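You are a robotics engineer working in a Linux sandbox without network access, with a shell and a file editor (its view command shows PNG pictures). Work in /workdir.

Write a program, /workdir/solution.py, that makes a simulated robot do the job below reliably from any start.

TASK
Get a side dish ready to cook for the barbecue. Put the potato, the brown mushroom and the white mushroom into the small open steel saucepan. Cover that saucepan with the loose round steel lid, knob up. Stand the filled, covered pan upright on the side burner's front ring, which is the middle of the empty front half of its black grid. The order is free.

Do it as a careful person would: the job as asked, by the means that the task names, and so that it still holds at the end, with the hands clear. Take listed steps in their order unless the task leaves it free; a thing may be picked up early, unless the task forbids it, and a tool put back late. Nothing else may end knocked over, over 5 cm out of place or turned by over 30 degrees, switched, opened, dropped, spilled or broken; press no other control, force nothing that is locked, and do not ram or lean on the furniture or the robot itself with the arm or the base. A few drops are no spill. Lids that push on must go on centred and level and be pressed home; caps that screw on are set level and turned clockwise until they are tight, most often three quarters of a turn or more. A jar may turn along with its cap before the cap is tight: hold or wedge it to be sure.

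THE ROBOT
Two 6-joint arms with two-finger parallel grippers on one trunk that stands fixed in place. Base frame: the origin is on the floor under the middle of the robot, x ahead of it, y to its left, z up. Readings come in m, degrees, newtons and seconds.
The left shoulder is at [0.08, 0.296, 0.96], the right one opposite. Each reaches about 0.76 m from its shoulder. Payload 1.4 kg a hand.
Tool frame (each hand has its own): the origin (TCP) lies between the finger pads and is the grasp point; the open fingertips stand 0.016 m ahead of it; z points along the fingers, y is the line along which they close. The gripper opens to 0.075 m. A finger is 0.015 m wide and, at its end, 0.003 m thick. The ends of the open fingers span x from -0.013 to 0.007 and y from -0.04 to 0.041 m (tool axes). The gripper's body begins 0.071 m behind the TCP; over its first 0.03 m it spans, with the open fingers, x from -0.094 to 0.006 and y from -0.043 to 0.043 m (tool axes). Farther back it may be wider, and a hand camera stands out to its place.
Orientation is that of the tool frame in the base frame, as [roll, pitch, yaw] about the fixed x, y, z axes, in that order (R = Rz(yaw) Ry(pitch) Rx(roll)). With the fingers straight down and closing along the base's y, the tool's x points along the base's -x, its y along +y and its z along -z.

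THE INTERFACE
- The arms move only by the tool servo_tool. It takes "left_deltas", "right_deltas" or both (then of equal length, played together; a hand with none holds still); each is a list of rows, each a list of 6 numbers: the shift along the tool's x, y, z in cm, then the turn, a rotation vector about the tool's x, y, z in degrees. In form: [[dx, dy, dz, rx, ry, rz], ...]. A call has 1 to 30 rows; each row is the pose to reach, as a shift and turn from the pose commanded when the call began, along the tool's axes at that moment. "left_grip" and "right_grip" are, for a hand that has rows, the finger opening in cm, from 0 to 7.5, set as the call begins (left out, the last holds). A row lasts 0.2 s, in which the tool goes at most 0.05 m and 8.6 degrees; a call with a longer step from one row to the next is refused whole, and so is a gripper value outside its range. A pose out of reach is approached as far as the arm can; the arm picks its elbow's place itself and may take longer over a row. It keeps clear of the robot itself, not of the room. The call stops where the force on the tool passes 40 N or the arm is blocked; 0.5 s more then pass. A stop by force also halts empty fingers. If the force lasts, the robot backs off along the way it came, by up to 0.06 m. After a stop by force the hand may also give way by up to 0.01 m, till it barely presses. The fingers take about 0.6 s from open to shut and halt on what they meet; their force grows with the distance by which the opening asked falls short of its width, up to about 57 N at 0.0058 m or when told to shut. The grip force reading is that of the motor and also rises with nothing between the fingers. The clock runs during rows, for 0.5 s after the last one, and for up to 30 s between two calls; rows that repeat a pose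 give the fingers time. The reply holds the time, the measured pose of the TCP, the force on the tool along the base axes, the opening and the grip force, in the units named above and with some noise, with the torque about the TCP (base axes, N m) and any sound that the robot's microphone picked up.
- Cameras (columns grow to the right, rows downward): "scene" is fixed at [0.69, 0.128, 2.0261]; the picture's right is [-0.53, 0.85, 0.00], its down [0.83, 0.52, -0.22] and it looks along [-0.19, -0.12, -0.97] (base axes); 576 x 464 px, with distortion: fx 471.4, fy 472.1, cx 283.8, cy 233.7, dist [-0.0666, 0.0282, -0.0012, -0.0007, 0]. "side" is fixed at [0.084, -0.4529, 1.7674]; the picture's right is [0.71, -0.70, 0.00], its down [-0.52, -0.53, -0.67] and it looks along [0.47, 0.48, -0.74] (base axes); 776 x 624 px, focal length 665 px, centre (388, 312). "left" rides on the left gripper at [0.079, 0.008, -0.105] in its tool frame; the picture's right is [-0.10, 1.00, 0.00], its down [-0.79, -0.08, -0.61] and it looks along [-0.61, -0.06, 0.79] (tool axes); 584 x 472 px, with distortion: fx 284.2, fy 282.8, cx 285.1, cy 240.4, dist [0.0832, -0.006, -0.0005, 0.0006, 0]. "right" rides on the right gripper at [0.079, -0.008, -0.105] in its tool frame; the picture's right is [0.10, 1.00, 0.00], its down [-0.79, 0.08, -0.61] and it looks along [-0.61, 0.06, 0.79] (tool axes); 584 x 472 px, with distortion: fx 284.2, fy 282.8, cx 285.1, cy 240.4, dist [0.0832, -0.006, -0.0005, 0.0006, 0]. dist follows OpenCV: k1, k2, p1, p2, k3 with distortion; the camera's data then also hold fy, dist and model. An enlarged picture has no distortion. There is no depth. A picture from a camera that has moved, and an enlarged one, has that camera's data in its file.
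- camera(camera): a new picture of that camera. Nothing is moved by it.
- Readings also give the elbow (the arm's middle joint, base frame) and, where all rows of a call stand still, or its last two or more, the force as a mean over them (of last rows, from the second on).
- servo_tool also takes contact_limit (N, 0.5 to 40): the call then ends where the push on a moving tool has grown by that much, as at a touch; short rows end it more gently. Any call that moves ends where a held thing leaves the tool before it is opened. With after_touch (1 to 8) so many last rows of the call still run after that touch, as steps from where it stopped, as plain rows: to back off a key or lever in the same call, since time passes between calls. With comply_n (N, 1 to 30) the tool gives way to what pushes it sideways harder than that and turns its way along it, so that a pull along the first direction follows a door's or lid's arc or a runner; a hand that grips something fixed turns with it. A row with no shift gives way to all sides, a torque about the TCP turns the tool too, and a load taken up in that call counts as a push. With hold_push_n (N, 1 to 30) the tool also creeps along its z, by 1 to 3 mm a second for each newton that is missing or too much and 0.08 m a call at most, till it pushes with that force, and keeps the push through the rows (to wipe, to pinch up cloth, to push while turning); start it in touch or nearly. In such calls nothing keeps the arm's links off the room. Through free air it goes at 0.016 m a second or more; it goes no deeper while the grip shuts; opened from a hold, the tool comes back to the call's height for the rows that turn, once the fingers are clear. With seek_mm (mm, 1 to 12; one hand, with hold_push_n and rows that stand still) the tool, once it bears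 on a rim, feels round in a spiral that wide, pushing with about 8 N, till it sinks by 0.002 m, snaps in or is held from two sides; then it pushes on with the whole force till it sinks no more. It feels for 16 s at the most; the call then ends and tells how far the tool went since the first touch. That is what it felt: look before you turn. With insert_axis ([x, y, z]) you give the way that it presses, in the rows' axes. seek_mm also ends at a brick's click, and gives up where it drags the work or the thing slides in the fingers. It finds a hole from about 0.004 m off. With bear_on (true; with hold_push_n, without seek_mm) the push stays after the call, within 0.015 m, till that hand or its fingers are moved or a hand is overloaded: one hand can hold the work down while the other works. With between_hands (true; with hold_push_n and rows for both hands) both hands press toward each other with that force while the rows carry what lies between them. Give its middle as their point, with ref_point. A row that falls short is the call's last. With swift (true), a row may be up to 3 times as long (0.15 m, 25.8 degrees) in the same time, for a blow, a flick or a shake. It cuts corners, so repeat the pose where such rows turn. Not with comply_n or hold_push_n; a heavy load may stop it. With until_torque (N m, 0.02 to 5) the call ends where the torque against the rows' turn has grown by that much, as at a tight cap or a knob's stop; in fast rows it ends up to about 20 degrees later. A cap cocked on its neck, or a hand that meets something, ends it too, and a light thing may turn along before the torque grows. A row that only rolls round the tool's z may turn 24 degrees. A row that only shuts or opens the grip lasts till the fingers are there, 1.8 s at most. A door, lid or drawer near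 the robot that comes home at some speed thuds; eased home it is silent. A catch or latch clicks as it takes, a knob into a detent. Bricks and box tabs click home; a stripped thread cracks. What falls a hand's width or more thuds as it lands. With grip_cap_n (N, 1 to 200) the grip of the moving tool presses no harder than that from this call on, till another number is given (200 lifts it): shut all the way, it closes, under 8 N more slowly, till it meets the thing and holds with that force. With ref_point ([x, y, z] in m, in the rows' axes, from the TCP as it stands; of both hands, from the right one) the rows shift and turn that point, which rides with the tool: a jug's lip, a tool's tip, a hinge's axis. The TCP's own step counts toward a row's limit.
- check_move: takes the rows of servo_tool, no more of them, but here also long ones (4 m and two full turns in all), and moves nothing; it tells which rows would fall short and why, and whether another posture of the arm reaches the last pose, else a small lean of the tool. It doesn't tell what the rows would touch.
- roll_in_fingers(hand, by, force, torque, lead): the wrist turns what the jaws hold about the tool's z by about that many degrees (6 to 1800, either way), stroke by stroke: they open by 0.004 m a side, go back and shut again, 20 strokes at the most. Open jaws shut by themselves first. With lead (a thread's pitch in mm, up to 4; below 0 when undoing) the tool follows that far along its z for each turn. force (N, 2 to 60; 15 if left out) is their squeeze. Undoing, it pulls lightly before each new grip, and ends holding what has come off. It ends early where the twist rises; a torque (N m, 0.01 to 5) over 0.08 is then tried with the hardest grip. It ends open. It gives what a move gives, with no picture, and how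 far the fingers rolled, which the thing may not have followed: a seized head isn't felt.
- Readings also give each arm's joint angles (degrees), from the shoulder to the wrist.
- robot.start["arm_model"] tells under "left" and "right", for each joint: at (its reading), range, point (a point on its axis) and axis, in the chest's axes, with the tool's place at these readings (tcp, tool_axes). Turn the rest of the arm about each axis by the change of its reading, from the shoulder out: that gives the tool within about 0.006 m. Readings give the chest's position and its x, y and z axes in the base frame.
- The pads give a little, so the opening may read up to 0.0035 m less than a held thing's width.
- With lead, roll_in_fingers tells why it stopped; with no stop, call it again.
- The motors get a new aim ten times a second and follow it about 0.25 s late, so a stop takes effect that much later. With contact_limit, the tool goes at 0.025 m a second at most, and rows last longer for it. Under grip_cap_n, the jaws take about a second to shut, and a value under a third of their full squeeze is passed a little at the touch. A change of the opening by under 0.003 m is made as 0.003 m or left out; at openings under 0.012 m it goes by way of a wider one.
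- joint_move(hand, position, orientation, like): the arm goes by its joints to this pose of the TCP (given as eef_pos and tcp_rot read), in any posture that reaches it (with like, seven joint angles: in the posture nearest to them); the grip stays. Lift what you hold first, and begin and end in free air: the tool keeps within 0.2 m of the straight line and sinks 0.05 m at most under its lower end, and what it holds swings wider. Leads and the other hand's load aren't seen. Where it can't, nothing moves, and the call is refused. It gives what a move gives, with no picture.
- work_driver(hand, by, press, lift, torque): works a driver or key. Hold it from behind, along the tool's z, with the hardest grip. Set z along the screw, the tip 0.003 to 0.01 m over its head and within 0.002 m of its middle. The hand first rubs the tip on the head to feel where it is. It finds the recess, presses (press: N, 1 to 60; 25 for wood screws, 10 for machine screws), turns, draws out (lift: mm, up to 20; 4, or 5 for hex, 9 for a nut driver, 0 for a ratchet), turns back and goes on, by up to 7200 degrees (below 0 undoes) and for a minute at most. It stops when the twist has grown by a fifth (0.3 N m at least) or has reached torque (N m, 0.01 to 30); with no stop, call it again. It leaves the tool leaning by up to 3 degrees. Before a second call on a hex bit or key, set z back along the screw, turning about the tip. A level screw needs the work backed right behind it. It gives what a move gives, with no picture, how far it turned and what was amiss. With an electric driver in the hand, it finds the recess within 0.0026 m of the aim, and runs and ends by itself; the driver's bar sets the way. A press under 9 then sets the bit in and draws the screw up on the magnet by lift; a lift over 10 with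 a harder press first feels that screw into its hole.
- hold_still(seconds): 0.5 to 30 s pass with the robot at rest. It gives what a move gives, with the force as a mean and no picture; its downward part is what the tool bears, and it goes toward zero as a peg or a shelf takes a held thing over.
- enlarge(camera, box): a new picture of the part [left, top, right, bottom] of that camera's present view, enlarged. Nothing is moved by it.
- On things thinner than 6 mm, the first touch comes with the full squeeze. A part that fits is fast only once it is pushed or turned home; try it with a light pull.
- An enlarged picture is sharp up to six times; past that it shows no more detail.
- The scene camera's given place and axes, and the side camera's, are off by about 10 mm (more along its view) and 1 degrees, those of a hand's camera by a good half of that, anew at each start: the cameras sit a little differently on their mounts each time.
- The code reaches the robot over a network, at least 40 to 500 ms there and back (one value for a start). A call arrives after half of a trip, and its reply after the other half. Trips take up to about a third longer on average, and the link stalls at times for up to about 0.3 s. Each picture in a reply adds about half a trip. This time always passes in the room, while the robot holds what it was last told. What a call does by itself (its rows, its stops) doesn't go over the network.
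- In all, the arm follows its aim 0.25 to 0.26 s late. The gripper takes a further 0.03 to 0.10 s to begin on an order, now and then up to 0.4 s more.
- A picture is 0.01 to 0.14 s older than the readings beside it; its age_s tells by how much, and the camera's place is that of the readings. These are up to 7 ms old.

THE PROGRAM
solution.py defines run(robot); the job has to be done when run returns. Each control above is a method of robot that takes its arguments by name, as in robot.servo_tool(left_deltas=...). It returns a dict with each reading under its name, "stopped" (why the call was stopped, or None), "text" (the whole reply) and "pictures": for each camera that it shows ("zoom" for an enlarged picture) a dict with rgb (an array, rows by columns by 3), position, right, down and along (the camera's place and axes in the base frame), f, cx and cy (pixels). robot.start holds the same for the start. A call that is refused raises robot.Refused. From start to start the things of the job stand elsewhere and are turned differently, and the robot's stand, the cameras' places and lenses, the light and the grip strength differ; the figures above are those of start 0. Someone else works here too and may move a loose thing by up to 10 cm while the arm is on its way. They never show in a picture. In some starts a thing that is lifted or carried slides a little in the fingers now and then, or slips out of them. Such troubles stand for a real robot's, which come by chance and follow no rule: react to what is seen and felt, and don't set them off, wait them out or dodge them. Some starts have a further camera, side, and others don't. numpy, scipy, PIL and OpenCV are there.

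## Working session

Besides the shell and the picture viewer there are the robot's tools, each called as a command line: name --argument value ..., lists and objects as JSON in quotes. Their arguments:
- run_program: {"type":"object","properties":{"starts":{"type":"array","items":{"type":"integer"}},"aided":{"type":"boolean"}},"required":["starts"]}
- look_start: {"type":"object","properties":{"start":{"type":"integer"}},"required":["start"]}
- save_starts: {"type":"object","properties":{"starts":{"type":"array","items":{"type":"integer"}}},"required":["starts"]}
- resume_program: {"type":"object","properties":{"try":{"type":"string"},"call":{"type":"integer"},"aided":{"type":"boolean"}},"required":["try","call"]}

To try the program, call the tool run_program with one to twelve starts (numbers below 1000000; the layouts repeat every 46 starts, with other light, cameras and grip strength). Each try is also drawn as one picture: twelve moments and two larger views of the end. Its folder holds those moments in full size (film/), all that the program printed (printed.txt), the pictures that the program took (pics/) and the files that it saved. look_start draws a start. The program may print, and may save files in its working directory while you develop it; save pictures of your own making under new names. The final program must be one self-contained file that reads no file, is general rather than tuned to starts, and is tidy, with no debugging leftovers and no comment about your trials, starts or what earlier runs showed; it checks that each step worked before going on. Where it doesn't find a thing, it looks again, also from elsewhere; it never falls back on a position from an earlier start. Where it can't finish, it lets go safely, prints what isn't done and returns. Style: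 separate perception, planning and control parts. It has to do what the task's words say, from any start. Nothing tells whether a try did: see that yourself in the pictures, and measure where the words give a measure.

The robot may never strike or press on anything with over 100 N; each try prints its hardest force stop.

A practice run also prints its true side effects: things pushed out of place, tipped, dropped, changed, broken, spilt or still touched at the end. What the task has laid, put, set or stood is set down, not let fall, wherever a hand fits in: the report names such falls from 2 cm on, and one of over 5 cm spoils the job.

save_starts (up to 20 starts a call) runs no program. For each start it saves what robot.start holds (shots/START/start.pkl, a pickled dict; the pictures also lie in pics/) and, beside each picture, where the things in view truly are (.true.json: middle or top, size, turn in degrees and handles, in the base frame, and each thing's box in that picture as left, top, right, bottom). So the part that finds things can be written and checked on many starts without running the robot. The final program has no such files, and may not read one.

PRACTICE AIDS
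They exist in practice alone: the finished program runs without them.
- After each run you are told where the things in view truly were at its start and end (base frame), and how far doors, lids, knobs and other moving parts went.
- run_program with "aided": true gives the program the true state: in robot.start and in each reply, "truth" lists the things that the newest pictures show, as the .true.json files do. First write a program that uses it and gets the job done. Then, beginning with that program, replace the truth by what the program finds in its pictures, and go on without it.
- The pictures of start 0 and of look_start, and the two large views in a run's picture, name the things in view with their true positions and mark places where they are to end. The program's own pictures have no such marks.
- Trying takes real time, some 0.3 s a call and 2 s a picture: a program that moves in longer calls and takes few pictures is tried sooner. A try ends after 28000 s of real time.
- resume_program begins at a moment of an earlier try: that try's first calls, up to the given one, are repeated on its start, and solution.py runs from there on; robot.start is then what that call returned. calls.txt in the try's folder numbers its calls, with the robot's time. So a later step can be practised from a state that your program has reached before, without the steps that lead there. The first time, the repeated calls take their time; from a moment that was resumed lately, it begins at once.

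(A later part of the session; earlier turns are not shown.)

```bash
cd /workdir; cat src/c_vision.py
```

```text
# ----------------------------------------------------------------------------------------------
# Perception: pictures and outline fitting
# ----------------------------------------------------------------------------------------------

class Picture:
    """A camera picture with two channels that light hardly changes: log brightness and brownness."""
    DIRECTIONS = 24

    def __init__(self, rgb, pose, focal, centre, distortion=None):
        self.rgb, self.pose, self.focal, self.centre, self.distortion = rgb, pose, focal, centre, distortion
        self.size = np.array(rgb.shape[1::-1])
        smooth = cv2.GaussianBlur(rgb.astype(np.float32), (0, 0), 0.8) + 12
        self.channels = np.dstack([np.log(smooth.mean(axis=2)), np.log(smooth[..., 0] / smooth[..., 2])])
        blurred = cv2.GaussianBlur(self.channels, (0, 0), 1.5)
        self.slopes = [cv2.Sobel(blurred, -1, *axis)[::2, ::2] / 2 for axis in ((1, 0), (0, 1))]
        self.usual_tint = np.median(self.channels[::4, ::4], axis=(0, 1))
        self.hidden = np.zeros(rgb.shape[:2], np.uint8)
        self.edge_maps = {}

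    @classmethod
    def from_reply(cls, data):
        pose = shift(*data["position"])
        pose[:3, :3] = Rotation.from_matrix(np.array([data[k] for k in ("right", "down", "along")]).T).as_matrix()
        return cls(np.asarray(data["rgb"]), pose, np.array([data["f"], data.get("fy") or data["f"]]),
                   np.array([data["cx"], data["cy"]]) - 0.5, data.get("dist"))

    def from_above(self, low, high, pitch):
        """The part of the counter between two corners, as this camera would see it if it looked straight down."""
        x, y = np.meshgrid(np.arange(low[0], high[0], pitch), np.arange(high[1], low[1], -pitch))
        source = self.project(np.dstack([x, y, np.full(x.shape, COUNTER)]))
        eye = self.pose[:3, 3]
        view = Picture(self.sample(self.rgb, source), shift(*eye) @ turn("x", np.pi),
                       np.full(2, (eye[2] - COUNTER) / pitch), np.array([eye[0] - low[0], high[1] - eye[1]]) / pitch)
        view.hidden[~self.shows(source)] = 1
        return view

    def pixels(self, seen):
        """Pixels of points that are given in the camera's frame."""
        flat = np.clip(seen[..., :2] / np.maximum(seen[..., 2:], 1e-3), -2, 2)
        if self.distortion is not None:
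            k1, k2, p1, p2, k3 = self.distortion
            x, y = flat[..., 0], flat[..., 1]
            r2 = x * x + y * y
            gain = 1 + r2 * (k1 + r2 * (k2 + r2 * k3))
            flat = np.stack([x * gain + 2 * p1 * x * y + p2 * (r2 + 2 * x * x),
                             y * gain + p1 * (r2 + 2 * y * y) + 2 * p2 * x * y], axis=-1)
        return flat * self.focal + self.centre

    def project(self, points):
        return self.pixels((points - self.pose[:3, 3]) @ self.pose[:3, :3])

    def sample(self, image, pixels):
        pixels = pixels.astype(np.float32)
        return cv2.remap(image, pixels[..., 0], pixels[..., 1], cv2.INTER_LINEAR, borderMode=cv2.BORDER_REPLICATE)

    def shows(self, pixels):
        inside = np.all((pixels > 3) & (pixels < self.size - 4), axis=-1)
        x, y = np.moveaxis(np.clip(pixels, 0, self.size - 1).astype(int), -1, 0)
        return inside & (self.hidden[y, x] == 0)

    def hide(self, points, margin):
        """Leaves out what lies behind a convex body, or within a margin (m) round it."""
        depth = ((points - self.pose[:3, 3]) @ self.pose[:3, 2]).mean()
        if depth > 2 * margin:
            hull = cv2.convexHull(np.round(self.project(points)).astype(np.int32))
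            cv2.fillConvexPoly(self.hidden, hull, 1)
            cv2.polylines(self.hidden, [np.vstack([hull, hull])], True, 1, int(2 * margin * self.focal[0] / depth) + 1)

    def nearest_edges(self, pixels, normals, cues, reach):
        """For each outline point the offset along its normal to the likeliest edge, and a trust in it."""
        offsets = np.arange(-reach - 1, reach + 1.01, 0.5)
        line = pixels[:, None] + normals[:, None] * offsets[:, None]
        tangents = normals[:, None, ::-1] * [1, -1]
        profiles = np.array([self.sample(self.channels, line + k * tangents) for k in (-2, -1, 0, 1, 2)])
        profile = profiles.mean(axis=0)
        strength = edge_strength(profile[:, 4:] - profile[:, :-4], cues[:, None])
        sideways = 0.5 * (profiles[4] - profiles[0])
        sideways = edge_strength((sideways[:, 3:-1] + sideways[:, 1:-3]) / 2, ANY_EDGE)
        strength *= 1 / (1 + (sideways / (0.3 * strength + 0.005)) ** 4)
        offsets, rows = offsets[2:-2], np.arange(len(pixels))
        peaks = (strength[:, 1:-1] >= strength[:, 2:]) & (strength[:, 1:-1] >= strength[:, :-2])
        merit = peaks * np.sqrt(np.minimum(strength[:, 1:-1], 0.7)) * np.exp(-0.7 * (offsets[1:-1] / reach) ** 2)
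        best = np.argmax(merit, axis=1) + 1
        before, peak, after = (strength[rows, best + k] for k in (-1, 0, 1))
        fraction = np.clip((after - before) / (2 * (2 * peak - before - after) + 1e-6), -0.5, 0.5)
        trust = np.clip((peak - 0.025) / 0.08, 0, 1) * (merit.max(axis=1) > 0)
        return offsets[best] + 0.5 * fraction, trust

    def edge_map(self, cue, direction):
        """At every second pixel, how clearly an edge of that kind faces that way, from 0 to 1."""
        if (cue, direction) not in self.edge_maps:
            angle = 2 * np.pi * direction / self.DIRECTIONS
            (gx, gy), nx, ny = self.slopes, float(np.cos(angle)), float(np.sin(angle))
            across, along = edge_strength(gx * nx + gy * ny, cue), norm(gx * ny - gy * nx)
            clear = np.maximum(across - along, 0) / (across + along + 0.06)
            self.edge_maps[cue, direction] = clear * (self.hidden[::2, ::2] == 0)
        return self.edge_maps[cue, direction]

    def likely_offsets(self, pixels, normals, cues, low, high, count):
        """The few shifts of a whole outline, between two limits, that put most of it onto edges, and their merit."""
        first, size = np.floor(np.asarray(low) / 2).astype(int), (np.subtract(high, low) / 2).astype(int) + 1
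        directions = np.round(np.arctan2(normals[:, 1], normals[:, 0]) / (2 * np.pi) * self.DIRECTIONS)
        score = np.zeros(size[::-1], np.float32)
        for (x, y), cue, direction in zip(np.round(pixels / 2).astype(int) + first, cues, directions):
            edges = self.edge_map(int(cue), int(direction) % self.DIRECTIONS)
            part = edges[max(y, 0):max(y + size[1], 0), max(x, 0):max(x + size[0], 0)]
            score[max(-y, 0):max(-y, 0) + part.shape[0], max(-x, 0):max(-x, 0) + part.shape[1]] += part
        rows, columns = np.nonzero((score >= cv2.dilate(score, np.ones((5, 5)))) & (score > 0.3 * score.max()))
        best = np.argsort(-score[rows, columns])[:count]
        return 2 * (np.column_stack([columns, rows])[best] + first), score[rows, columns][best] / len(pixels)

    def outline(self, thing, rows=None):
        """Pixels, normals and kinds of edge of a thing's outline, or of other rows in its frame."""
        rows = thing.local_outline(thing.to_local(self.pose[:3, 3])) if rows is None else rows
        pixels = self.project(carry(thing.pose, rows[:, :3]))
        return pixels, self.project(carry(thing.pose, rows[:, :3] + MM * rows[:, 3:6])) - pixels, rows[:, 6]

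    def tint(self, points):
        """How much brighter and browner than most of the picture it is at some points."""
        inside = self.sample(self.channels, self.project(points)[None])[0]
        return np.median(inside, axis=0) - self.usual_tint


def edge_strength(step, cues):
    """How well a step in both channels, from inside to outside, suits each kind of edge."""
    brighter, browner = step[..., 0], step[..., 1]
    either = np.hypot(brighter, 1.5 * browner)
    kinds = [either, -1.5 * browner, brighter, -brighter, np.where(brighter < 0, either, 0.2 * either)]
    return np.maximum(np.choose(np.asarray(cues, int), kinds), 0)


class OutlineFit:
    """Gauss-Newton fit of parameters with a Gaussian prior, so that outlines fall on a picture's edges.

    placing(parameters) gives each thing's pose in the camera's frame; screens only hide parts of them.
    """

    def __init__(self, picture, things, placing, covariance, screens=()):
        self.picture, self.things, self.placing = picture, things, placing
        self.mean, self.covariance, self.precision = np.zeros(len(covariance)), covariance, np.linalg.inv(covariance)
        self.screens = [screen.at(inverse(picture.pose) @ screen.pose) for screen in screens]

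    def outlines(self, parameters):
        """Each thing's outline in its own frame, without the parts that other things cover."""
        placed = [thing.at(pose) for thing, pose in zip(self.things, self.placing(parameters))]
        outlines = []
        for thing in placed:
            rows = thing.local_outline(thing.to_local(np.zeros(3)))
            points = carry(thing.pose, rows[:, :3])
            sight = points[:, None] - unit(points)[:, None] * np.arange(0.004, 0.2, 0.004)[:, None]
            free = points[:, 2] > 0.04
            for other in placed + self.screens:
                if other is not thing and not isinstance(other, Burner):
                    free &= clearance(sight, [other]) > 1.5 * MM
            outlines.append(rows[free])
        return outlines

    def pixels(self, parameters, outlines):
        poses = self.placing(parameters)
        return self.picture.pixels(np.vstack([carry(pose, rows[:, :3]) for pose, rows in zip(poses, outlines)]))

    def linearise(self, parameters):
        """Pixels, their normals, edge kinds, owners and the pixels' derivative by the parameters.

        A normal is one pixel long, or as long as the shapes' own error where that appears larger.
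        """
        outlines, poses = self.outlines(parameters), self.placing(parameters)
        pixels = self.pixels(parameters, outlines)
        normals = unit(np.vstack([rows[:, 3:6] @ pose[:2, :3].T for pose, rows in zip(poses, outlines)]))
        angles = [thing.roughness / carry(pose, rows[:, :3])[:, 2] for thing, pose, rows in zip(self.things, poses, outlines)]
        normals *= np.clip(self.picture.focal[0] * np.concatenate(angles), 1, 3)[:, None]
        owners = np.repeat(np.arange(len(outlines)), [len(rows) for rows in outlines])
        slopes = np.stack([(self.pixels(parameters + step, outlines) - pixels) / 1e-5
                           for step in 1e-5 * np.eye(len(parameters))], axis=-1)
        return pixels, normals, np.vstack(outlines)[:, 6], owners, slopes

    def refine(self, parameters, reaches):
        """Returns a score, the fitted parameters, their covariance and each thing's share on edges."""
        for reach in reaches:
            pixels, normals, cues, owners, slopes = self.linearise(parameters)
            if len(pixels) == 0:
                return Fit(0.0, self.mean, self.covariance, np.zeros(len(self.things)), np.zeros(len(self.things)))
            offsets, trust = self.picture.nearest_edges(pixels, normals, cues, reach)
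            shown = self.picture.shows(pixels)
            rows, step = np.einsum("nk,nkp->np", normals / norm(normals)[:, None] ** 2, slopes), np.zeros(len(parameters))
            tolerance = 0.4 + reach / 6
            for softness in (3, 2, 1, 1):
                weights = shown * trust / (1 + ((offsets - rows @ step) / (softness * tolerance)) ** 2)
                weights /= (2.5 * tolerance) ** 2
                precision = self.precision + rows.T * weights @ rows
                pull = rows.T @ (weights * offsets) + self.precision @ (self.mean - parameters)
                step = np.linalg.solve(precision, pull)
            parameters = parameters + step
        agreed = shown * trust * np.exp(-0.5 * ((offsets - rows @ step) / 1.2) ** 2)
        seen = np.bincount(owners, shown, len(self.things))
        surprise = (parameters - self.mean) @ self.precision @ (parameters - self.mean)
        return Fit(agreed.sum() - surprise, parameters, np.linalg.inv(precision), seen,
                   np.bincount(owners, agreed, len(self.things)) / np.maximum(seen, 8))

    def search(self, tries=4, start=None):
        """The best fit from a start (the prior's mean) and from the likeliest shifts of its outlines."""
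        starts = [self.mean if start is None else start]
        pixels, normals, cues, _, slopes = self.linearise(starts[0])
        shown = self.picture.shows(pixels)
        if shown.sum() >= 8:
            drift = slopes[shown].mean(axis=0)
            spread = drift @ self.covariance @ drift.T
            reach = int(np.clip(3.5 * np.sqrt(spread.diagonal().max()), 6, 120))
            gain = self.covariance @ drift.T @ np.linalg.inv(spread + 0.01 * np.eye(2))
            offsets, _ = self.picture.likely_offsets(pixels[shown], normals[shown], cues[shown],
                                                     [-reach] * 2, [reach] * 2, tries)
            starts += [starts[0] + gain @ offset for offset in offsets]
        rough = max((self.refine(start, (10, 8, 6, 4)) for start in starts), key=lambda fit: fit.score)
        return self.refine(rough.parameters, (4, 3, 3))


class Fit:
    def __init__(self, score, parameters, covariance, seen, support):
        self.score, self.parameters, self.covariance = score, parameters, covariance
        self.seen, self.support = seen, support


class Fingers(Thing):
    """The two fingers, as a thing whose outline the hand's own camera can fit."""
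    roughness = 0.0

    def __init__(self, opening):
        super().__init__("fingers")
        self.opening = opening

    def local_outline(self, eye):
        return Gripper.finger_outline(self.opening, eye)


def likely_places(view, thing, allowed, count):
    """The places on the counter at which a thing's outline best suits a view from above.

    The lower the camera, the smaller are the tiles over which one outline holds.
    """
    height = view.pose[2, 3] - COUNTER
    pitch, nearer = np.array([1, -1]) * height / view.focal, 1 - (thing.rest_height + thing.outline_height) / height
    tiles = 1 if height > 0.6 else 10
    reach, found = view.size / (2 * tiles * nearer), []
    for tile, yaw in itertools.product(np.ndindex(tiles, tiles), thing.headings):
        middle = view.pose[:2, 3] + (view.size * (np.array(tile) + 0.5) / tiles - view.centre) * pitch
        pixels, normals, cues = view.outline(thing.resting(*middle, yaw))
        if tiles == 1 or view.shows(pixels).mean() > 0.5:
            offsets, merits = view.likely_offsets(pixels, normals, cues, -reach, reach, 40)
            found += [(merit, middle + offset * pitch * nearer, yaw) for offset, merit in zip(offsets, merits)]
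    places = []
    for _, spot, yaw in sorted(found, key=lambda entry: -entry[0]):
        place = thing.resting(*spot, yaw)
        if all(norm(place.position - other.position) > 0.02 for other in places) and allowed(place):
            places.append(place)
            if len(places) == count:
                break
    return places


def on_floor(picture, thing, floor):
    """The thing, moved along the picture's line of sight till it rests on a floor."""
    sight = thing.position + thing.outline_height * UP - picture.pose[:3, 3]
    point = thing.position + sight * (floor + thing.rest_height - thing.position[2]) / sight[2]
    return thing.resting(*point[:2], heading(thing.pose), floor)


def along_handle(view, pan):
    """How clear the best bright strip is that leaves a pan, and the pan turned so that it is its handle."""
    line, yaws = line_points(Pan.HANDLE, 6 * MM)[3:-1], np.arange(0, 360, 1.5) * DEG
    strip = (line[:, None] + np.arange(-24, 25, 2)[:, None] * [0, MM, 0]).reshape(-1, 3)
    poses = shift(*pan.position) @ turn("z", yaws)
    light = view.sample(view.channels[..., 0], view.project(carry(poses, strip))).reshape(len(yaws), len(line), -1)
    light = (light[:, :-2] + light[:, 1:-1] + light[:, 2:]) / 3
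    ridges = (light[..., 5:-7] + light[..., 6:-6] + light[..., 7:-5]) / 3 - np.maximum(light[..., :-12], light[..., 12:])
    merits = np.clip(ridges, -0.1, 0.25).mean(axis=1)
    merits = merits[:, 3:-3].max(axis=1) + 0.2 * merits[:, 6]
    return merits.max(), pan.at(poses[np.argmax(merits)])


def fit_place(picture, thing, screens=()):
    """The share of a thing's outline that lies on edges at best, and the thing at that place."""
    eye = inverse(picture.pose)
    fitter = OutlineFit(picture, [thing], lambda change: [eye @ nudged(thing.pose, change)],
                        np.diag(spread(15, 12, 0.5, 8) ** 2), screens)
    fit = fitter.refine(np.zeros(6), (4, 3, 3))
    fitted = thing.at(nudged(thing.pose, fit.parameters))
    return fit.support[0], on_floor(picture, fitted, thing.position[2] - thing.rest_height)


def at_front_end(view, burner):
    """The grid, slid by whole bars so that its long bars begin at its front."""
    pitch, eye = burner.CROSS_BARS[1] - burner.CROSS_BARS[0], burner.to_local(view.pose[:3, 3])
    merits = []
    for start in burner.CROSS_BARS[0] + pitch * np.arange(-5, 5):
        rows = burner.long_bar_edges(start + burner.BAR, start + pitch - burner.BAR, eye, 4)
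        merits.append(view.likely_offsets(*view.outline(burner, rows), [0, 0], [0, 0], 1)[1].sum())
    step = np.argmax(np.convolve(merits, [1, 1, -1, -1], "valid")) - 3
    return burner.at(burner.pose @ shift(step * pitch, 0, 0))
```

```bash
cd /workdir; cat src/d_world.py
```

```text
# ----------------------------------------------------------------------------------------------
# Perception: where the things and the hands are
# ----------------------------------------------------------------------------------------------

class Belief:
    """The joint covariance of six error terms for each camera, arm and thing."""

    def __init__(self, names):
        self.slots = {name: 6 * k + np.arange(6) for k, name in enumerate(names)}
        self.covariance = np.eye(6 * len(names))

    def rows(self, names):
        return np.concatenate([self.slots[name] for name in names])

    def of(self, names):
        return self.covariance[np.ix_(self.rows(names), self.rows(names))]

    def loosen(self, name, deviations):
        self.covariance[self.slots[name], self.slots[name]] += np.square(deviations)

    def reset(self, name, deviations):
        self.covariance[self.slots[name]] = self.covariance[:, self.slots[name]] = 0
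        self.loosen(name, deviations)

    def absorb(self, names, fit):
        """Takes in a fit of some errors and returns what follows from it for all of them."""
        prior = self.of(names)
        gain = np.linalg.solve(prior, self.covariance[self.rows(names)]).T
        self.covariance -= gain @ (prior - fit.covariance) @ gain.T
        changes = gain @ fit.parameters
        return {name: changes[slot] for name, slot in self.slots.items()}


class World:
    """The best estimate of the things' poses, of the arms' joint errors and of the cameras' mounts."""
    JOINT_ERROR = np.array([0.8, 1.0, 1.2, 1.5, 1.5, 1.2]) * DEG
    JOINT_PLAY = np.array([0.35, 0.3, 0.35, 0.5, 0.5, 0.5]) * DEG
    WORK_AREA = (0.3, -0.8), (1.1, 0.7)
    LEAST_SEEN, LEAST_SUPPORT, FOUND_SUPPORT = 20, 0.35, 0.55

    def __init__(self, robot, arms):
        self.robot, self.arms, self.things = robot, arms, make_things()
        self.belief = Belief(["scene", *HANDS, *self.things])
        self.belief.reset("scene", spread(10, 16, 0.8, 0.8))
        self.scene = Picture.from_reply(robot.start["pictures"]["scene"])
        self.mounts, self.last_joints, self.riders = {}, {}, []
        for hand in HANDS:
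            self.belief.reset(hand, self.JOINT_ERROR)

    def __getitem__(self, name):
        for arm in self.arms.values():
            if arm.load == name:
                return self.things[name].at(arm.pose @ arm.grip)
        return self.things[name]

    def knows(self, name):
        return self.things[name].pose is not None

    def put(self, thing, deviations):
        self.things[thing.name] = thing
        self.belief.reset(thing.name, deviations)

    def forget(self, name):
        self.things[name] = self.things[name].at(None)

    def standing(self, *without):
        """The things whose places are known and that no hand holds."""
        held = [arm.load for arm in self.arms.values()]
        return [thing for name, thing in self.things.items() if self.knows(name) and name not in (*held, *without)]

    def contents(self):
        return [thing for thing in self.standing()
                if isinstance(thing, Vegetable) and self.knows("saucepan") and self["saucepan"].holds(thing)]

    def unknown(self):
        return [name for name in self.things if not self.knows(name) and all(name != rider.name for rider in self.riders)]

    def pack(self):
        """Makes the pan one thing with what lies in it and on it, so that it can be carried or searched for."""
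        pan = self.things["saucepan"]
        for thing in self.standing("saucepan", "side burner"):
            if pan.holds(thing):
                self.riders.append(thing.at(inverse(pan.pose) @ thing.pose))
                self.forget(thing.name)
        pan.lid = next((rider for rider in self.riders if rider.name == "lid"), None)

    def unpack(self):
        pan = self.things["saucepan"]
        for rider in self.riders:
            self.put(rider.at(pan.pose @ rider.pose), spread(4, 1, 1, 4))
        pan.lid, self.riders = None, []

    def calibrate_mount(self, hand, data):
        """Finds the camera's true place on the hand from the outline of the fingers; the best result is kept."""
        arm, picture = self.arms[hand], Picture.from_reply(data)
        nominal = inverse(arm.reading) @ picture.pose
        fitter = OutlineFit(picture, [Fingers(arm.opening)], lambda change: [inverse(nudged(nominal, change))],
                            np.diag(spread(5, 5, 0.5, 0.5) ** 2))
        along = np.r_[nominal[:3, 2], 0, 0, 0]
        fit = max((fitter.search(start=depth * MM * along) for depth in (-10, 0, 10)), key=lambda fit: fit.score)
        if fit.support[0] > self.mounts.get(hand, (None, -1))[1]:
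            self.mounts[hand] = nudged(nominal, fit.parameters), fit.support[0]

    def eye(self, camera):
        return self.scene.pose if camera == "scene" else self.arms[camera].pose @ self.mounts[camera][0]

    def take(self, camera, around=None, half_width=0.17):
        """A new picture, enlarged round a point if one is given, with its camera's best known pose."""
        if around is None:
            picture = Picture.from_reply(self.robot.camera(camera=camera)["pictures"][camera])
        else:
            half = half_width * self.scene.focal[0] / norm(around - self.scene.pose[:3, 3])
            middle = np.clip(self.scene.project(around), half, self.scene.size - half)
            box = [int(edge) for edge in (*(middle - half), *(middle + half))]
            picture = Picture.from_reply(self.robot.enlarge(camera=camera, box=box)["pictures"]["zoom"])
        picture.pose = self.eye(camera)
        for hand, arm in self.arms.items():
            for part in Gripper.convex_parts(arm.opening):
                picture.hide(carry(arm.pose, part), 2 * MM if hand == camera else 6 * MM)
            if hand != camera:
                centres, radii = Gripper.body_balls()
                balls = [*zip(carry(arm.pose, centres), radii), *zip(*arm_balls(hand, arm.joints + arm.offsets))]
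                for centre, radius in balls:
                    picture.hide(centre[None], radius + 6 * MM)
        return picture

    def fit(self, picture, camera, names, screens):
        """The errors of a camera, of the arms and of things that best explain a picture; and their names."""
        holders = {arm.load: hand for hand, arm in self.arms.items() if arm.load in names}
        hands = [hand for hand in HANDS if hand == camera or hand in holders.values()]
        slots = ["scene"] * (camera == "scene") + hands + names

        def placing(errors):
            errors = dict(zip(slots, errors.reshape(-1, 6)))
            tools = {hand: forward(hand, self.arms[hand].joints + self.arms[hand].offsets + errors[hand])
                     for hand in hands}
            eye = inverse(nudged(picture.pose, errors[camera]) if camera == "scene"
                          else tools[camera] @ self.mounts[camera][0])
            return [eye @ (tools[holders[name]] @ nudged(self.arms[holders[name]].grip, errors[name])
                           if name in holders else nudged(self.things[name].pose, errors[name])) for name in names]

        things, screens = [self.things[name] for name in names], [self[name] for name in screens]
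        return OutlineFit(picture, things, placing, self.belief.of(slots), screens).search(), slots

    def match(self, picture, camera, names, least_support, screens=()):
        """Returns the things that a picture should show but does not; if there are none, the fit is taken in."""
        fit, slots = self.fit(picture, camera, names, screens)
        absent = [name for name, seen, support in zip(names, fit.seen, fit.support)
                  if seen >= self.LEAST_SEEN and support < least_support]
        if not absent:
            self.apply(self.belief.absorb(slots, fit))
            picture.pose = self.eye(camera)
        return absent

    def correct(self, picture, camera, ignored=()):
        """Corrects the estimates by a picture; returns the things that are not even near their places."""
        for hand, arm in self.arms.items():
            travel = np.abs(arm.joints - self.last_joints.get(hand, 0)).max()
            self.last_joints[hand] = arm.joints
            self.belief.loosen(hand, self.JOINT_PLAY * np.clip(travel / (15 * DEG), 0.4 * (hand == camera), 1.3))
            if arm.load:
                self.belief.loosen(arm.load, spread(1, 1, 1.5, 1.5))
        names = [name for name in self.things if self.knows(name) and name not in ignored
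                 and picture.shows(picture.outline(self[name])[0]).any()]
        for name in names:
            self.belief.loosen(name, spread(0.5, 0, 0, 0.2))
        doubtful = []
        while names and (absent := self.match(picture, camera, names, self.LEAST_SUPPORT)):
            names, doubtful = [name for name in names if name not in absent], doubtful + absent
        for name in doubtful:
            self.belief.loosen(name, spread(10, 3, 3, 10))
        return [name for name in doubtful if self.match(picture, camera, [name], self.FOUND_SUPPORT, names)]

    def apply(self, changes):
        self.scene.pose = nudged(self.scene.pose, changes["scene"])
        for name, thing in self.things.items():
            if self.knows(name):
                self.things[name] = thing.at(nudged(thing.pose, changes[name]))
        for hand, arm in self.arms.items():
            arm.offsets = arm.offsets + changes[hand]
            if arm.load:
                arm.grip = nudged(arm.grip, changes[arm.load])

    def out_of_sight(self, camera):
        """What a camera can't make out well enough to go by."""
        return [thing.name for thing in self.contents()] + ["side burner"] * (camera != "scene")

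    def look_at(self, name, camera):
        """Looks at a thing and its neighbours, and tells whether it is still there."""
        spot = self[name].spot
        ignored = [thing.name for thing in self.standing("side burner") if norm(thing.position - spot) > 0.2]
        picture = self.take(camera, spot if camera == "scene" else None)
        return name not in self.correct(picture, camera, {*ignored, *self.out_of_sight(camera)} - {name})

    def find(self, picture):
        """Searches a picture for things whose places are not known, and enters those that it finds."""
        view = picture.from_above(*self.WORK_AREA, 1.5 * MM)
        loose = spread(50, 0.5, 0.2, 5)
        if not self.knows("side burner"):
            for place in likely_places(view, self.things["side burner"], lambda place: True, 1):
                support, burner = fit_place(picture, at_front_end(view, fit_place(picture, place)[1]))
                if support > self.FOUND_SUPPORT:
                    self.put(burner, loose)
        if not self.knows("side burner"):
            return
        burner, others = self["side burner"], self.standing("side burner")

        def allowed(place):
            return (burner.is_work_area(place.position) and place.has_tint(*picture.tint(carry(place.pose, place.hull / 2)))
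                    and not any(place.overlaps(other) for other in others))

        def rated(place):
            """A pan needs a handle, and any outline finds some edges on the grid."""
            floor = burner.floor_under(place.position)
            handle, place = along_handle(view, place) if isinstance(place, Pan) else (0.1, place)
            support, place = fit_place(picture, on_floor(picture, place, floor), others)
            return support + handle - 0.1 - 0.15 * (floor > COUNTER), place

        options = []
        for name in self.unknown():
            fits = map(rated, likely_places(view, self.things[name], allowed, 3))
            options.append([(0, None)] + [(merit, place) for merit, place in fits if merit > self.FOUND_SUPPORT])
        for choice in sorted(itertools.product(*options), key=lambda choice: -sum(merit for merit, _ in choice)):
            places = [place for _, place in choice if place]
            if not any(one.overlaps(other) for one, other in itertools.combinations(places, 2)):
                for place in places:
                    self.put(place, loose)
                return

    def search(self, picture, camera):
        """Checks the known things in a picture and searches it for the others."""
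        missing = self.correct(picture, camera, self.out_of_sight(camera)) if camera == "scene" else []
        missing = [name for name in missing if name in [thing.name for thing in self.standing("side burner")]]
        if "saucepan" in missing:
            self.pack()
        for name in missing:
            self.forget(name)
        if self.unknown():
            self.find(picture)
            if self.knows("saucepan") and all(arm.load != "saucepan" for arm in self.arms.values()):
                self.unpack()
            self.correct(picture, camera, self.out_of_sight(camera))

    def check_contents(self):
        """Looks into the pan from above, and forgets the vegetables that turn out not to be in it."""
        for name in self.correct(self.take("scene", self["saucepan"].position), "scene"):
            if isinstance(self[name], Vegetable) and self[name] in self.standing():
                self.forget(name)
```

```bash
cd /workdir; cat src/e_planning.py
```

```text
# ----------------------------------------------------------------------------------------------
# Planning: grasps, placements and ways that the arms can reach and that touch nothing
# ----------------------------------------------------------------------------------------------

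def minimise(cost, low, high, size=90, rounds=45, guess=None):
    """Differential evolution in a box; cost takes a stack of parameter rows."""
    random = np.random.default_rng(0)
    pool = random.uniform(low, high, (8 * size, len(low)))
    if guess is not None:
        pool = guess + np.linspace(0, 1, len(pool))[:, None] * (pool - guess)
    costs = cost(pool)
    for _ in range(rounds):
        order = np.argsort(costs)[:size]
        pool, costs = pool[order], costs[order]
        leader, first, second = (pool[random.integers(n, size=size)] for n in (size // 5, size, size))
        trial = pool + random.uniform(0.3, 0.9, (size, 1)) * (leader - pool + first - second)
        trial = np.clip(np.where(random.random(pool.shape) < 0.9, trial, pool), low, high)
        trial_costs = cost(trial)
        pool = np.where((trial_costs < costs)[:, None], trial, pool)
        costs = np.minimum(trial_costs, costs)
    return costs.min(), pool[np.argmin(costs)]


def strain(margin, wanted):
    """Nothing where a margin is as large as wanted, 1 where half of it is left, and steep from there."""
    missing = 2 * np.maximum(1 - margin / wanted, 0)
    return np.where(missing < 2, 0.5 * (missing ** 2 + missing ** 4), 18 * missing - 26)


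def arm_strain(hand, poses, opening, obstacles, gaps):
    """The strain of reach and of clearance; gaps are those wanted for the fingers and for the rest of the arm."""
    joints, room = solve_joints(hand, poses)
    fingers = Gripper.finger_points(opening)
    body, body_radii = Gripper.body_balls()
    arm, arm_radii = arm_balls(hand, joints)
    rest = clearance(np.concatenate([carry(poses, body), arm], axis=-2), obstacles, np.r_[body_radii, arm_radii])
    return strain(room, 8 * MM) + strain(clearance(carry(poses, fingers), obstacles), gaps[0]) + strain(rest, gaps[1])


def sag_strain(hand, poses, load, grips):
    """The robot takes an arm for blocked if it rests too far below its command."""
    joints = solve_joints(hand, poses)[0]
    commands = joints - sag(hand, joints, carry(grips, load.weight_point[None])[..., 0, :], load.weight)
    return strain(0.078 - norm(forward(hand, commands)[..., :3, 3] - poses[..., :3, 3]), 0.035)


def passage_cost(hand, inner, outer, opening, obstacles, gaps, load=None, grip=None):
    """The cost of the straight passage between a pose at a thing and one away from it, for stacks of both."""
    poses = between(inner, outer, (0, 0.25, 0.55, 1))
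    cost = arm_strain(hand, poses, opening, obstacles, gaps)
    if load is not None:
        wanted = np.array([2, 4, 5, 10])[:, None] * MM
        cost += strain(clearance(carry(poses @ grip, load.hull), obstacles), wanted)
    return 0.5 * cost.max(axis=0) + 0.5 * cost[0]


def pitched(hand, poses, angle):
    """The poses turned about their own origins so that the fingers point farther out from the arm's base."""
    ray = poses[..., :3, 3] - ARM_BASE[hand]
    facing = turn("z", np.arctan2(ray[..., 1], ray[..., 0]))
    result = facing @ turn("y", -angle) @ np.swapaxes(facing, -1, -2) @ poses
    result[..., :3, 3] = poses[..., :3, 3]
    return result


def drawn_back(hand, poses, back, up):
    ray = unit((poses[..., :3, 3] - ARM_BASE[hand]) * [1, 1, 0])
    return shift(-back * ray[..., 0], -back * ray[..., 1], up) @ poses


def lifted(hand, pose, back, up):
    """The pose drawn back and raised, with the fingers turned outward as far as the arm's reach asks for."""
    options = pitched(hand, np.array([drawn_back(hand, pose, back, up)] * 13), np.arange(13) * 2 * DEG)
    return options[np.argmax(np.minimum(solve_joints(hand, options)[1], 6 * MM))]


class Pick:
    """A family of grasps: the hand's turn, the place in the fingers and the side from which it comes."""
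    STAND_OFF, GAPS = 0.06, (6 * MM, 12 * MM)
    low = np.array([-130 * DEG, 0, -118 * DEG, -7 * MM, -12 * MM, 0, -50 * DEG, 0])
    high = np.array([130 * DEG, 100 * DEG, 118 * DEG, 0, 8 * MM, 1, 30 * DEG, 25 * DEG])
    steps = np.array([8 * DEG, 4 * DEG, 8 * DEG, MM, MM, 0.1, 5 * DEG, 3 * DEG])

    def __init__(self, world, hand, name):
        self.world, self.hand, self.name = world, hand, name
        self.opening = min(world[name].width + 0.022, Gripper.WIDE)

    def poses(self, rows):
        """The hand's poses at the grasp and at its stand-off."""
        thing = self.world[self.name]
        yaw, tilt, roll, across, ahead, along, side, pitch = rows.T
        centres = carry(thing.pose, thing.grip_points(along))
        grasps = shift(*centres.T) @ tool_turn(yaw, tilt, roll) @ shift(-across, 0, -ahead)
        stand_offs = grasps @ shift(self.STAND_OFF * np.sin(side), 0, -self.STAND_OFF * np.cos(side))
        return grasps, pitched(self.hand, stand_offs, pitch)

    def cost(self, rows):
        thing, (grasps, stand_offs) = self.world[self.name], self.poses(rows)
        _, _, _, across, ahead, _, side, pitch = rows.T
        manner = ((across + 4 * MM) / (6 * MM)) ** 2 + ((ahead + 3 * MM) / (12 * MM)) ** 2 + 0.3 * side ** 2 + pitch ** 2
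        view = strain(carry(grasps, Gripper.CAMERA[None])[:, 0, 2] - COUNTER - 0.01, 0.025)
        return (manner + view + thing.grip_cost(inverse(thing.pose) @ grasps)
                + passage_cost(self.hand, grasps, stand_offs, self.opening, self.world.standing(), self.GAPS))


class Place:
    """A family of placements. Subclasses give the thing's poses, their cost and the rise to the entry above them.

    The last two numbers of a row tell how far the entry is drawn back and turned outward.
    """
    base, GAPS, LOOSENING, HOVER = "side burner", (6 * MM, 14 * MM), 14 * MM, 3 * MM

    def __init__(self, world, hand, name):
        self.world, self.hand, self.name = world, hand, name
        self.opening = min(world[name].width + self.LOOSENING, Gripper.WIDE)

    def poses(self, rows, grips=None):
        """The hand's poses at the release and at the entry."""
        goals = self.goals(rows)
        releases = goals @ inverse(self.world.arms[self.hand].grip if grips is None else grips)
        entries = drawn_back(self.hand, releases, rows[:, -2], self.rise(goals))
        return releases, pitched(self.hand, entries, rows[:, -1])

    def rise(self, goals):
        return 0.04

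    def exits(self, releases, entries):
        return releases @ shift(0, 0, -0.055)

    def goal_cost(self, goals):
        return 0.0

    def rest_level(self, goals):
        """The height at which the thing comes to rest."""
        return goals[..., 2, 3] - self.HOVER

    def cost(self, rows, grips=None):
        grips = self.world.arms[self.hand].grip if grips is None else grips
        thing, obstacles = self.world[self.name], self.world.standing(self.name)
        releases, entries = self.poses(rows, grips)
        manner = (rows[:, -2] / 0.1) ** 2 + rows[:, -1] ** 2
        leaving = arm_strain(self.hand, self.exits(releases, entries), self.opening, obstacles, self.GAPS)
        return (manner + self.goal_cost(self.goals(rows)) + sag_strain(self.hand, entries, thing, grips) + 0.3 * leaving
                + passage_cost(self.hand, releases, entries, self.opening, obstacles, self.GAPS, thing, grips))


class IntoPan(Place):
    """As deep in the pan as the hand can go."""
    base, GAPS, LOOSENING = "saucepan", (4 * MM, 8 * MM), 7 * MM
    low = np.array([-0.043, -0.043, 0, -2 * np.pi, -40 * DEG, -40 * DEG, 0, 0])
    high = np.array([0.043, 0.043, 0.06, 2 * np.pi, 40 * DEG, 40 * DEG, 0.06, 30 * DEG])
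    steps = np.array([6 * MM, 6 * MM, 8 * MM, 15 * DEG, 15 * DEG, 15 * DEG, 10 * MM, 4 * DEG])

    def floor(self):
        """The pose of the thing when it stands in the middle of the empty pan."""
        return shift(*self.world["saucepan"].position + (Pan.FLOOR + self.world[self.name].rest_height) * UP)

    def goals(self, rows):
        x, y, height, yaw, roll, pitch = rows[:, :6].T
        return self.floor() @ shift(x, y, height) @ turn("z", yaw) @ turn("y", pitch) @ turn("x", roll)

    def rise(self, goals):
        return self.floor()[2, 3] + Pan.HEIGHT + 0.014 - goals[:, 2, 3]

    def exits(self, releases, entries):
        return entries

    def rest_level(self, goals):
        return self.floor()[2, 3]


class PotatoIntoPan(IntoPan):
    """To one side, so that the mushrooms find room beside it."""

    def goal_cost(self, goals):
        middle = inverse(goals) @ self.floor()
        crowding = np.maximum(0.018 - np.abs(middle[:, 1, 3]), 0) / 0.009
        return ((goals[:, 2, 3] - self.floor()[2, 3]) / 0.010) ** 2 + (lean(goals) / (30 * DEG)) ** 2 + crowding ** 2


class MushroomIntoPan(IntoPan):
    """By the wall, where it comes to lie low and, if it is the first, leaves a low place for the second."""
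    BALL, ROUND = 0.023, Pan.BORE - 0.026

    def __init__(self, world, hand, name):
        super().__init__(world, hand, name)
        contents = [thing for thing in world.contents() if thing.name != name]
        spots = world["saucepan"].position + self.ROUND * spokes(72, -np.pi, np.pi)
        heights = np.arange(Pan.FLOOR + self.BALL, 0.13, 0.002)
        columns = spots[:, None, None] + heights[:, None, None] * UP
        rests = np.max(np.where(clearance(columns, contents) < self.BALL, heights, heights[0]), axis=1)
        apart = norm(spots[:, None] - spots) > 2.15 * self.BALL
        highest = np.maximum(rests, np.where(apart, rests, np.inf).min(axis=1)) if len(contents) < 2 else rests
        self.rests = rests + world["saucepan"].position[2]
        self.spot_costs = 3 * strain(Pan.HEIGHT - self.BALL - highest + 0.004, 0.025) + (rests - heights[0]) / 0.02

    def look_up(self, table, goals):
        offsets = goals - self.floor()
        spots = (np.arctan2(offsets[..., 1, 3], offsets[..., 0, 3]) + np.pi) / (2 * np.pi) * len(table) - 0.5
        return np.interp(spots, np.arange(len(table)), table, period=len(table))

    def rest_level(self, goals):
        return self.look_up(self.rests, goals)

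    def goal_cost(self, goals):
        radius, fall = norm((goals - self.floor())[:, :2, 3]), goals[:, 2, 3] - self.rest_level(goals)
        return (self.look_up(self.spot_costs, goals) + ((radius - self.ROUND) / 0.007) ** 2 + (fall / 0.009) ** 2
                + (lean(goals) / (50 * DEG)) ** 2)


class OnSpot(Place):
    """Level, just above a spot, and turned in any way."""
    low, high = np.array([-2 * np.pi, 0, 0]), np.array([2 * np.pi, 0.03, 0])
    steps = np.array([10 * DEG, 10 * MM, DEG])

    def goals(self, rows):
        return shift(*self.spot() + self.HOVER * UP) @ turn("z", rows[:, 0])


class OnPan(OnSpot):
    base = "saucepan"
    high = np.array([2 * np.pi, 0.04, 8 * DEG])

    def spot(self):
        return self.world["saucepan"].position + Pan.HEIGHT * UP


class OnRing(OnSpot):
    def spot(self):
        return self.world["side burner"].ring


class OnCounter(Place):
    """On a free part of the counter where the hand can take the thing again with ease."""
    low, high = np.array([0.35, -0.7, -2 * np.pi, 0, 0]), np.array([0.9, 0.4, 2 * np.pi, 0.04, 10 * DEG])
    steps = np.array([5 * MM, 5 * MM, 10 * DEG, 10 * MM, 3 * DEG])

    def goals(self, rows):
        return shift(rows[:, 0], rows[:, 1], COUNTER + self.world[self.name].rest_height + self.HOVER) @ turn("z", rows[:, 2])

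    def goal_cost(self, goals):
        thing, spots = self.world[self.name], goals[:, :3, 3]
        rays = (spots - ARM_BASE[self.hand]) * [1, 1, 0]
        askew = np.sum(unit(rays) * goals[:, :3, 1], axis=1) * isinstance(thing, Potato)
        room = clearance(carry(goals, thing.hull), self.world.standing(self.name, "side burner"))
        return (((norm(rays) - 0.54) / 0.06) ** 2 + (askew / 0.4) ** 2 + (norm(spots - thing.position) / 0.25) ** 2
                + strain(room, 0.04) + strain(self.world["side burner"].from_edge(spots) - thing.extent, 0.03))


class Transfer:
    """A family of grasps, each together with the placement that follows it."""

    def __init__(self, world, hand, name, place_kind):
        self.pick, self.place = pick, place = Pick(world, hand, name), place_kind(world, hand, name)
        self.low, self.high, self.steps = np.r_[pick.low, place.low], np.r_[pick.high, place.high], np.r_[pick.steps, place.steps]

    def split(self, rows):
        return np.split(rows, [len(Pick.low)], axis=-1)

    def cost(self, rows):
        pick_rows, place_rows = self.split(rows)
        grips = inverse(self.pick.poses(pick_rows)[0]) @ self.pick.world[self.pick.name].pose
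        return self.pick.cost(pick_rows) + self.place.cost(place_rows, grips)


def plan(family):
    """The cost and the row of the best member of a family."""
    return minimise(family.cost, family.low, family.high, rounds=7 * len(family.low))


def replan(family, row):
    """The cost and the row of the best member of a family near a given one, by what is known now."""
    low, high = np.maximum(family.low, row - family.steps), np.minimum(family.high, row + family.steps)
    return minimise(lambda rows: family.cost(rows) + 0.1 * np.sum(((rows - row) / family.steps) ** 2, axis=1),
                    low, high, size=30, rounds=20, guess=row)


def plan_way(hand, start, end, opening, obstacles, load=None, grip=None):
    """Poses from start to end: a straight line in the joints, bowed so as to keep clear of things."""
    first, last = solve_joints(hand, np.array([start, end]))[0]

    def ways(rows, count):
        part = np.linspace(0, 1, count)[:, None, None]
        bows = np.sin(np.pi * part) * rows[:, :6] + 0.5 * np.sin(2 * np.pi * part) * rows[:, 6:]
        return first + part * (last - first) + bows

    def cost(rows):
        joints = ways(rows, 16)[1:-1]
        poses = forward(hand, joints)
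        total = arm_strain(hand, poses, opening, obstacles, (16 * MM, 22 * MM))
        total += strain(joints[..., 2] - JOINT_LOW[2], 10 * DEG)
        if load is not None:
            total += strain(clearance(carry(poses @ grip, load.hull), obstacles), 18 * MM)
            total += load.stays_level * (lean(poses @ grip) / (6 * DEG)) ** 2
        return total.max(axis=0) + total.mean(axis=0) + np.sum(rows ** 2, axis=1)

    best = np.zeros(12)
    least = cost(best[None])[0]
    if least > 0.2:
        reach = np.tile([15, 25, 30, 30, 20, 25], 2) * DEG
        least, best = minimise(cost, -reach, reach, size=40, rounds=35, guess=best)
    return least, forward(hand, ways(best[None], 40)[:, 0])
```

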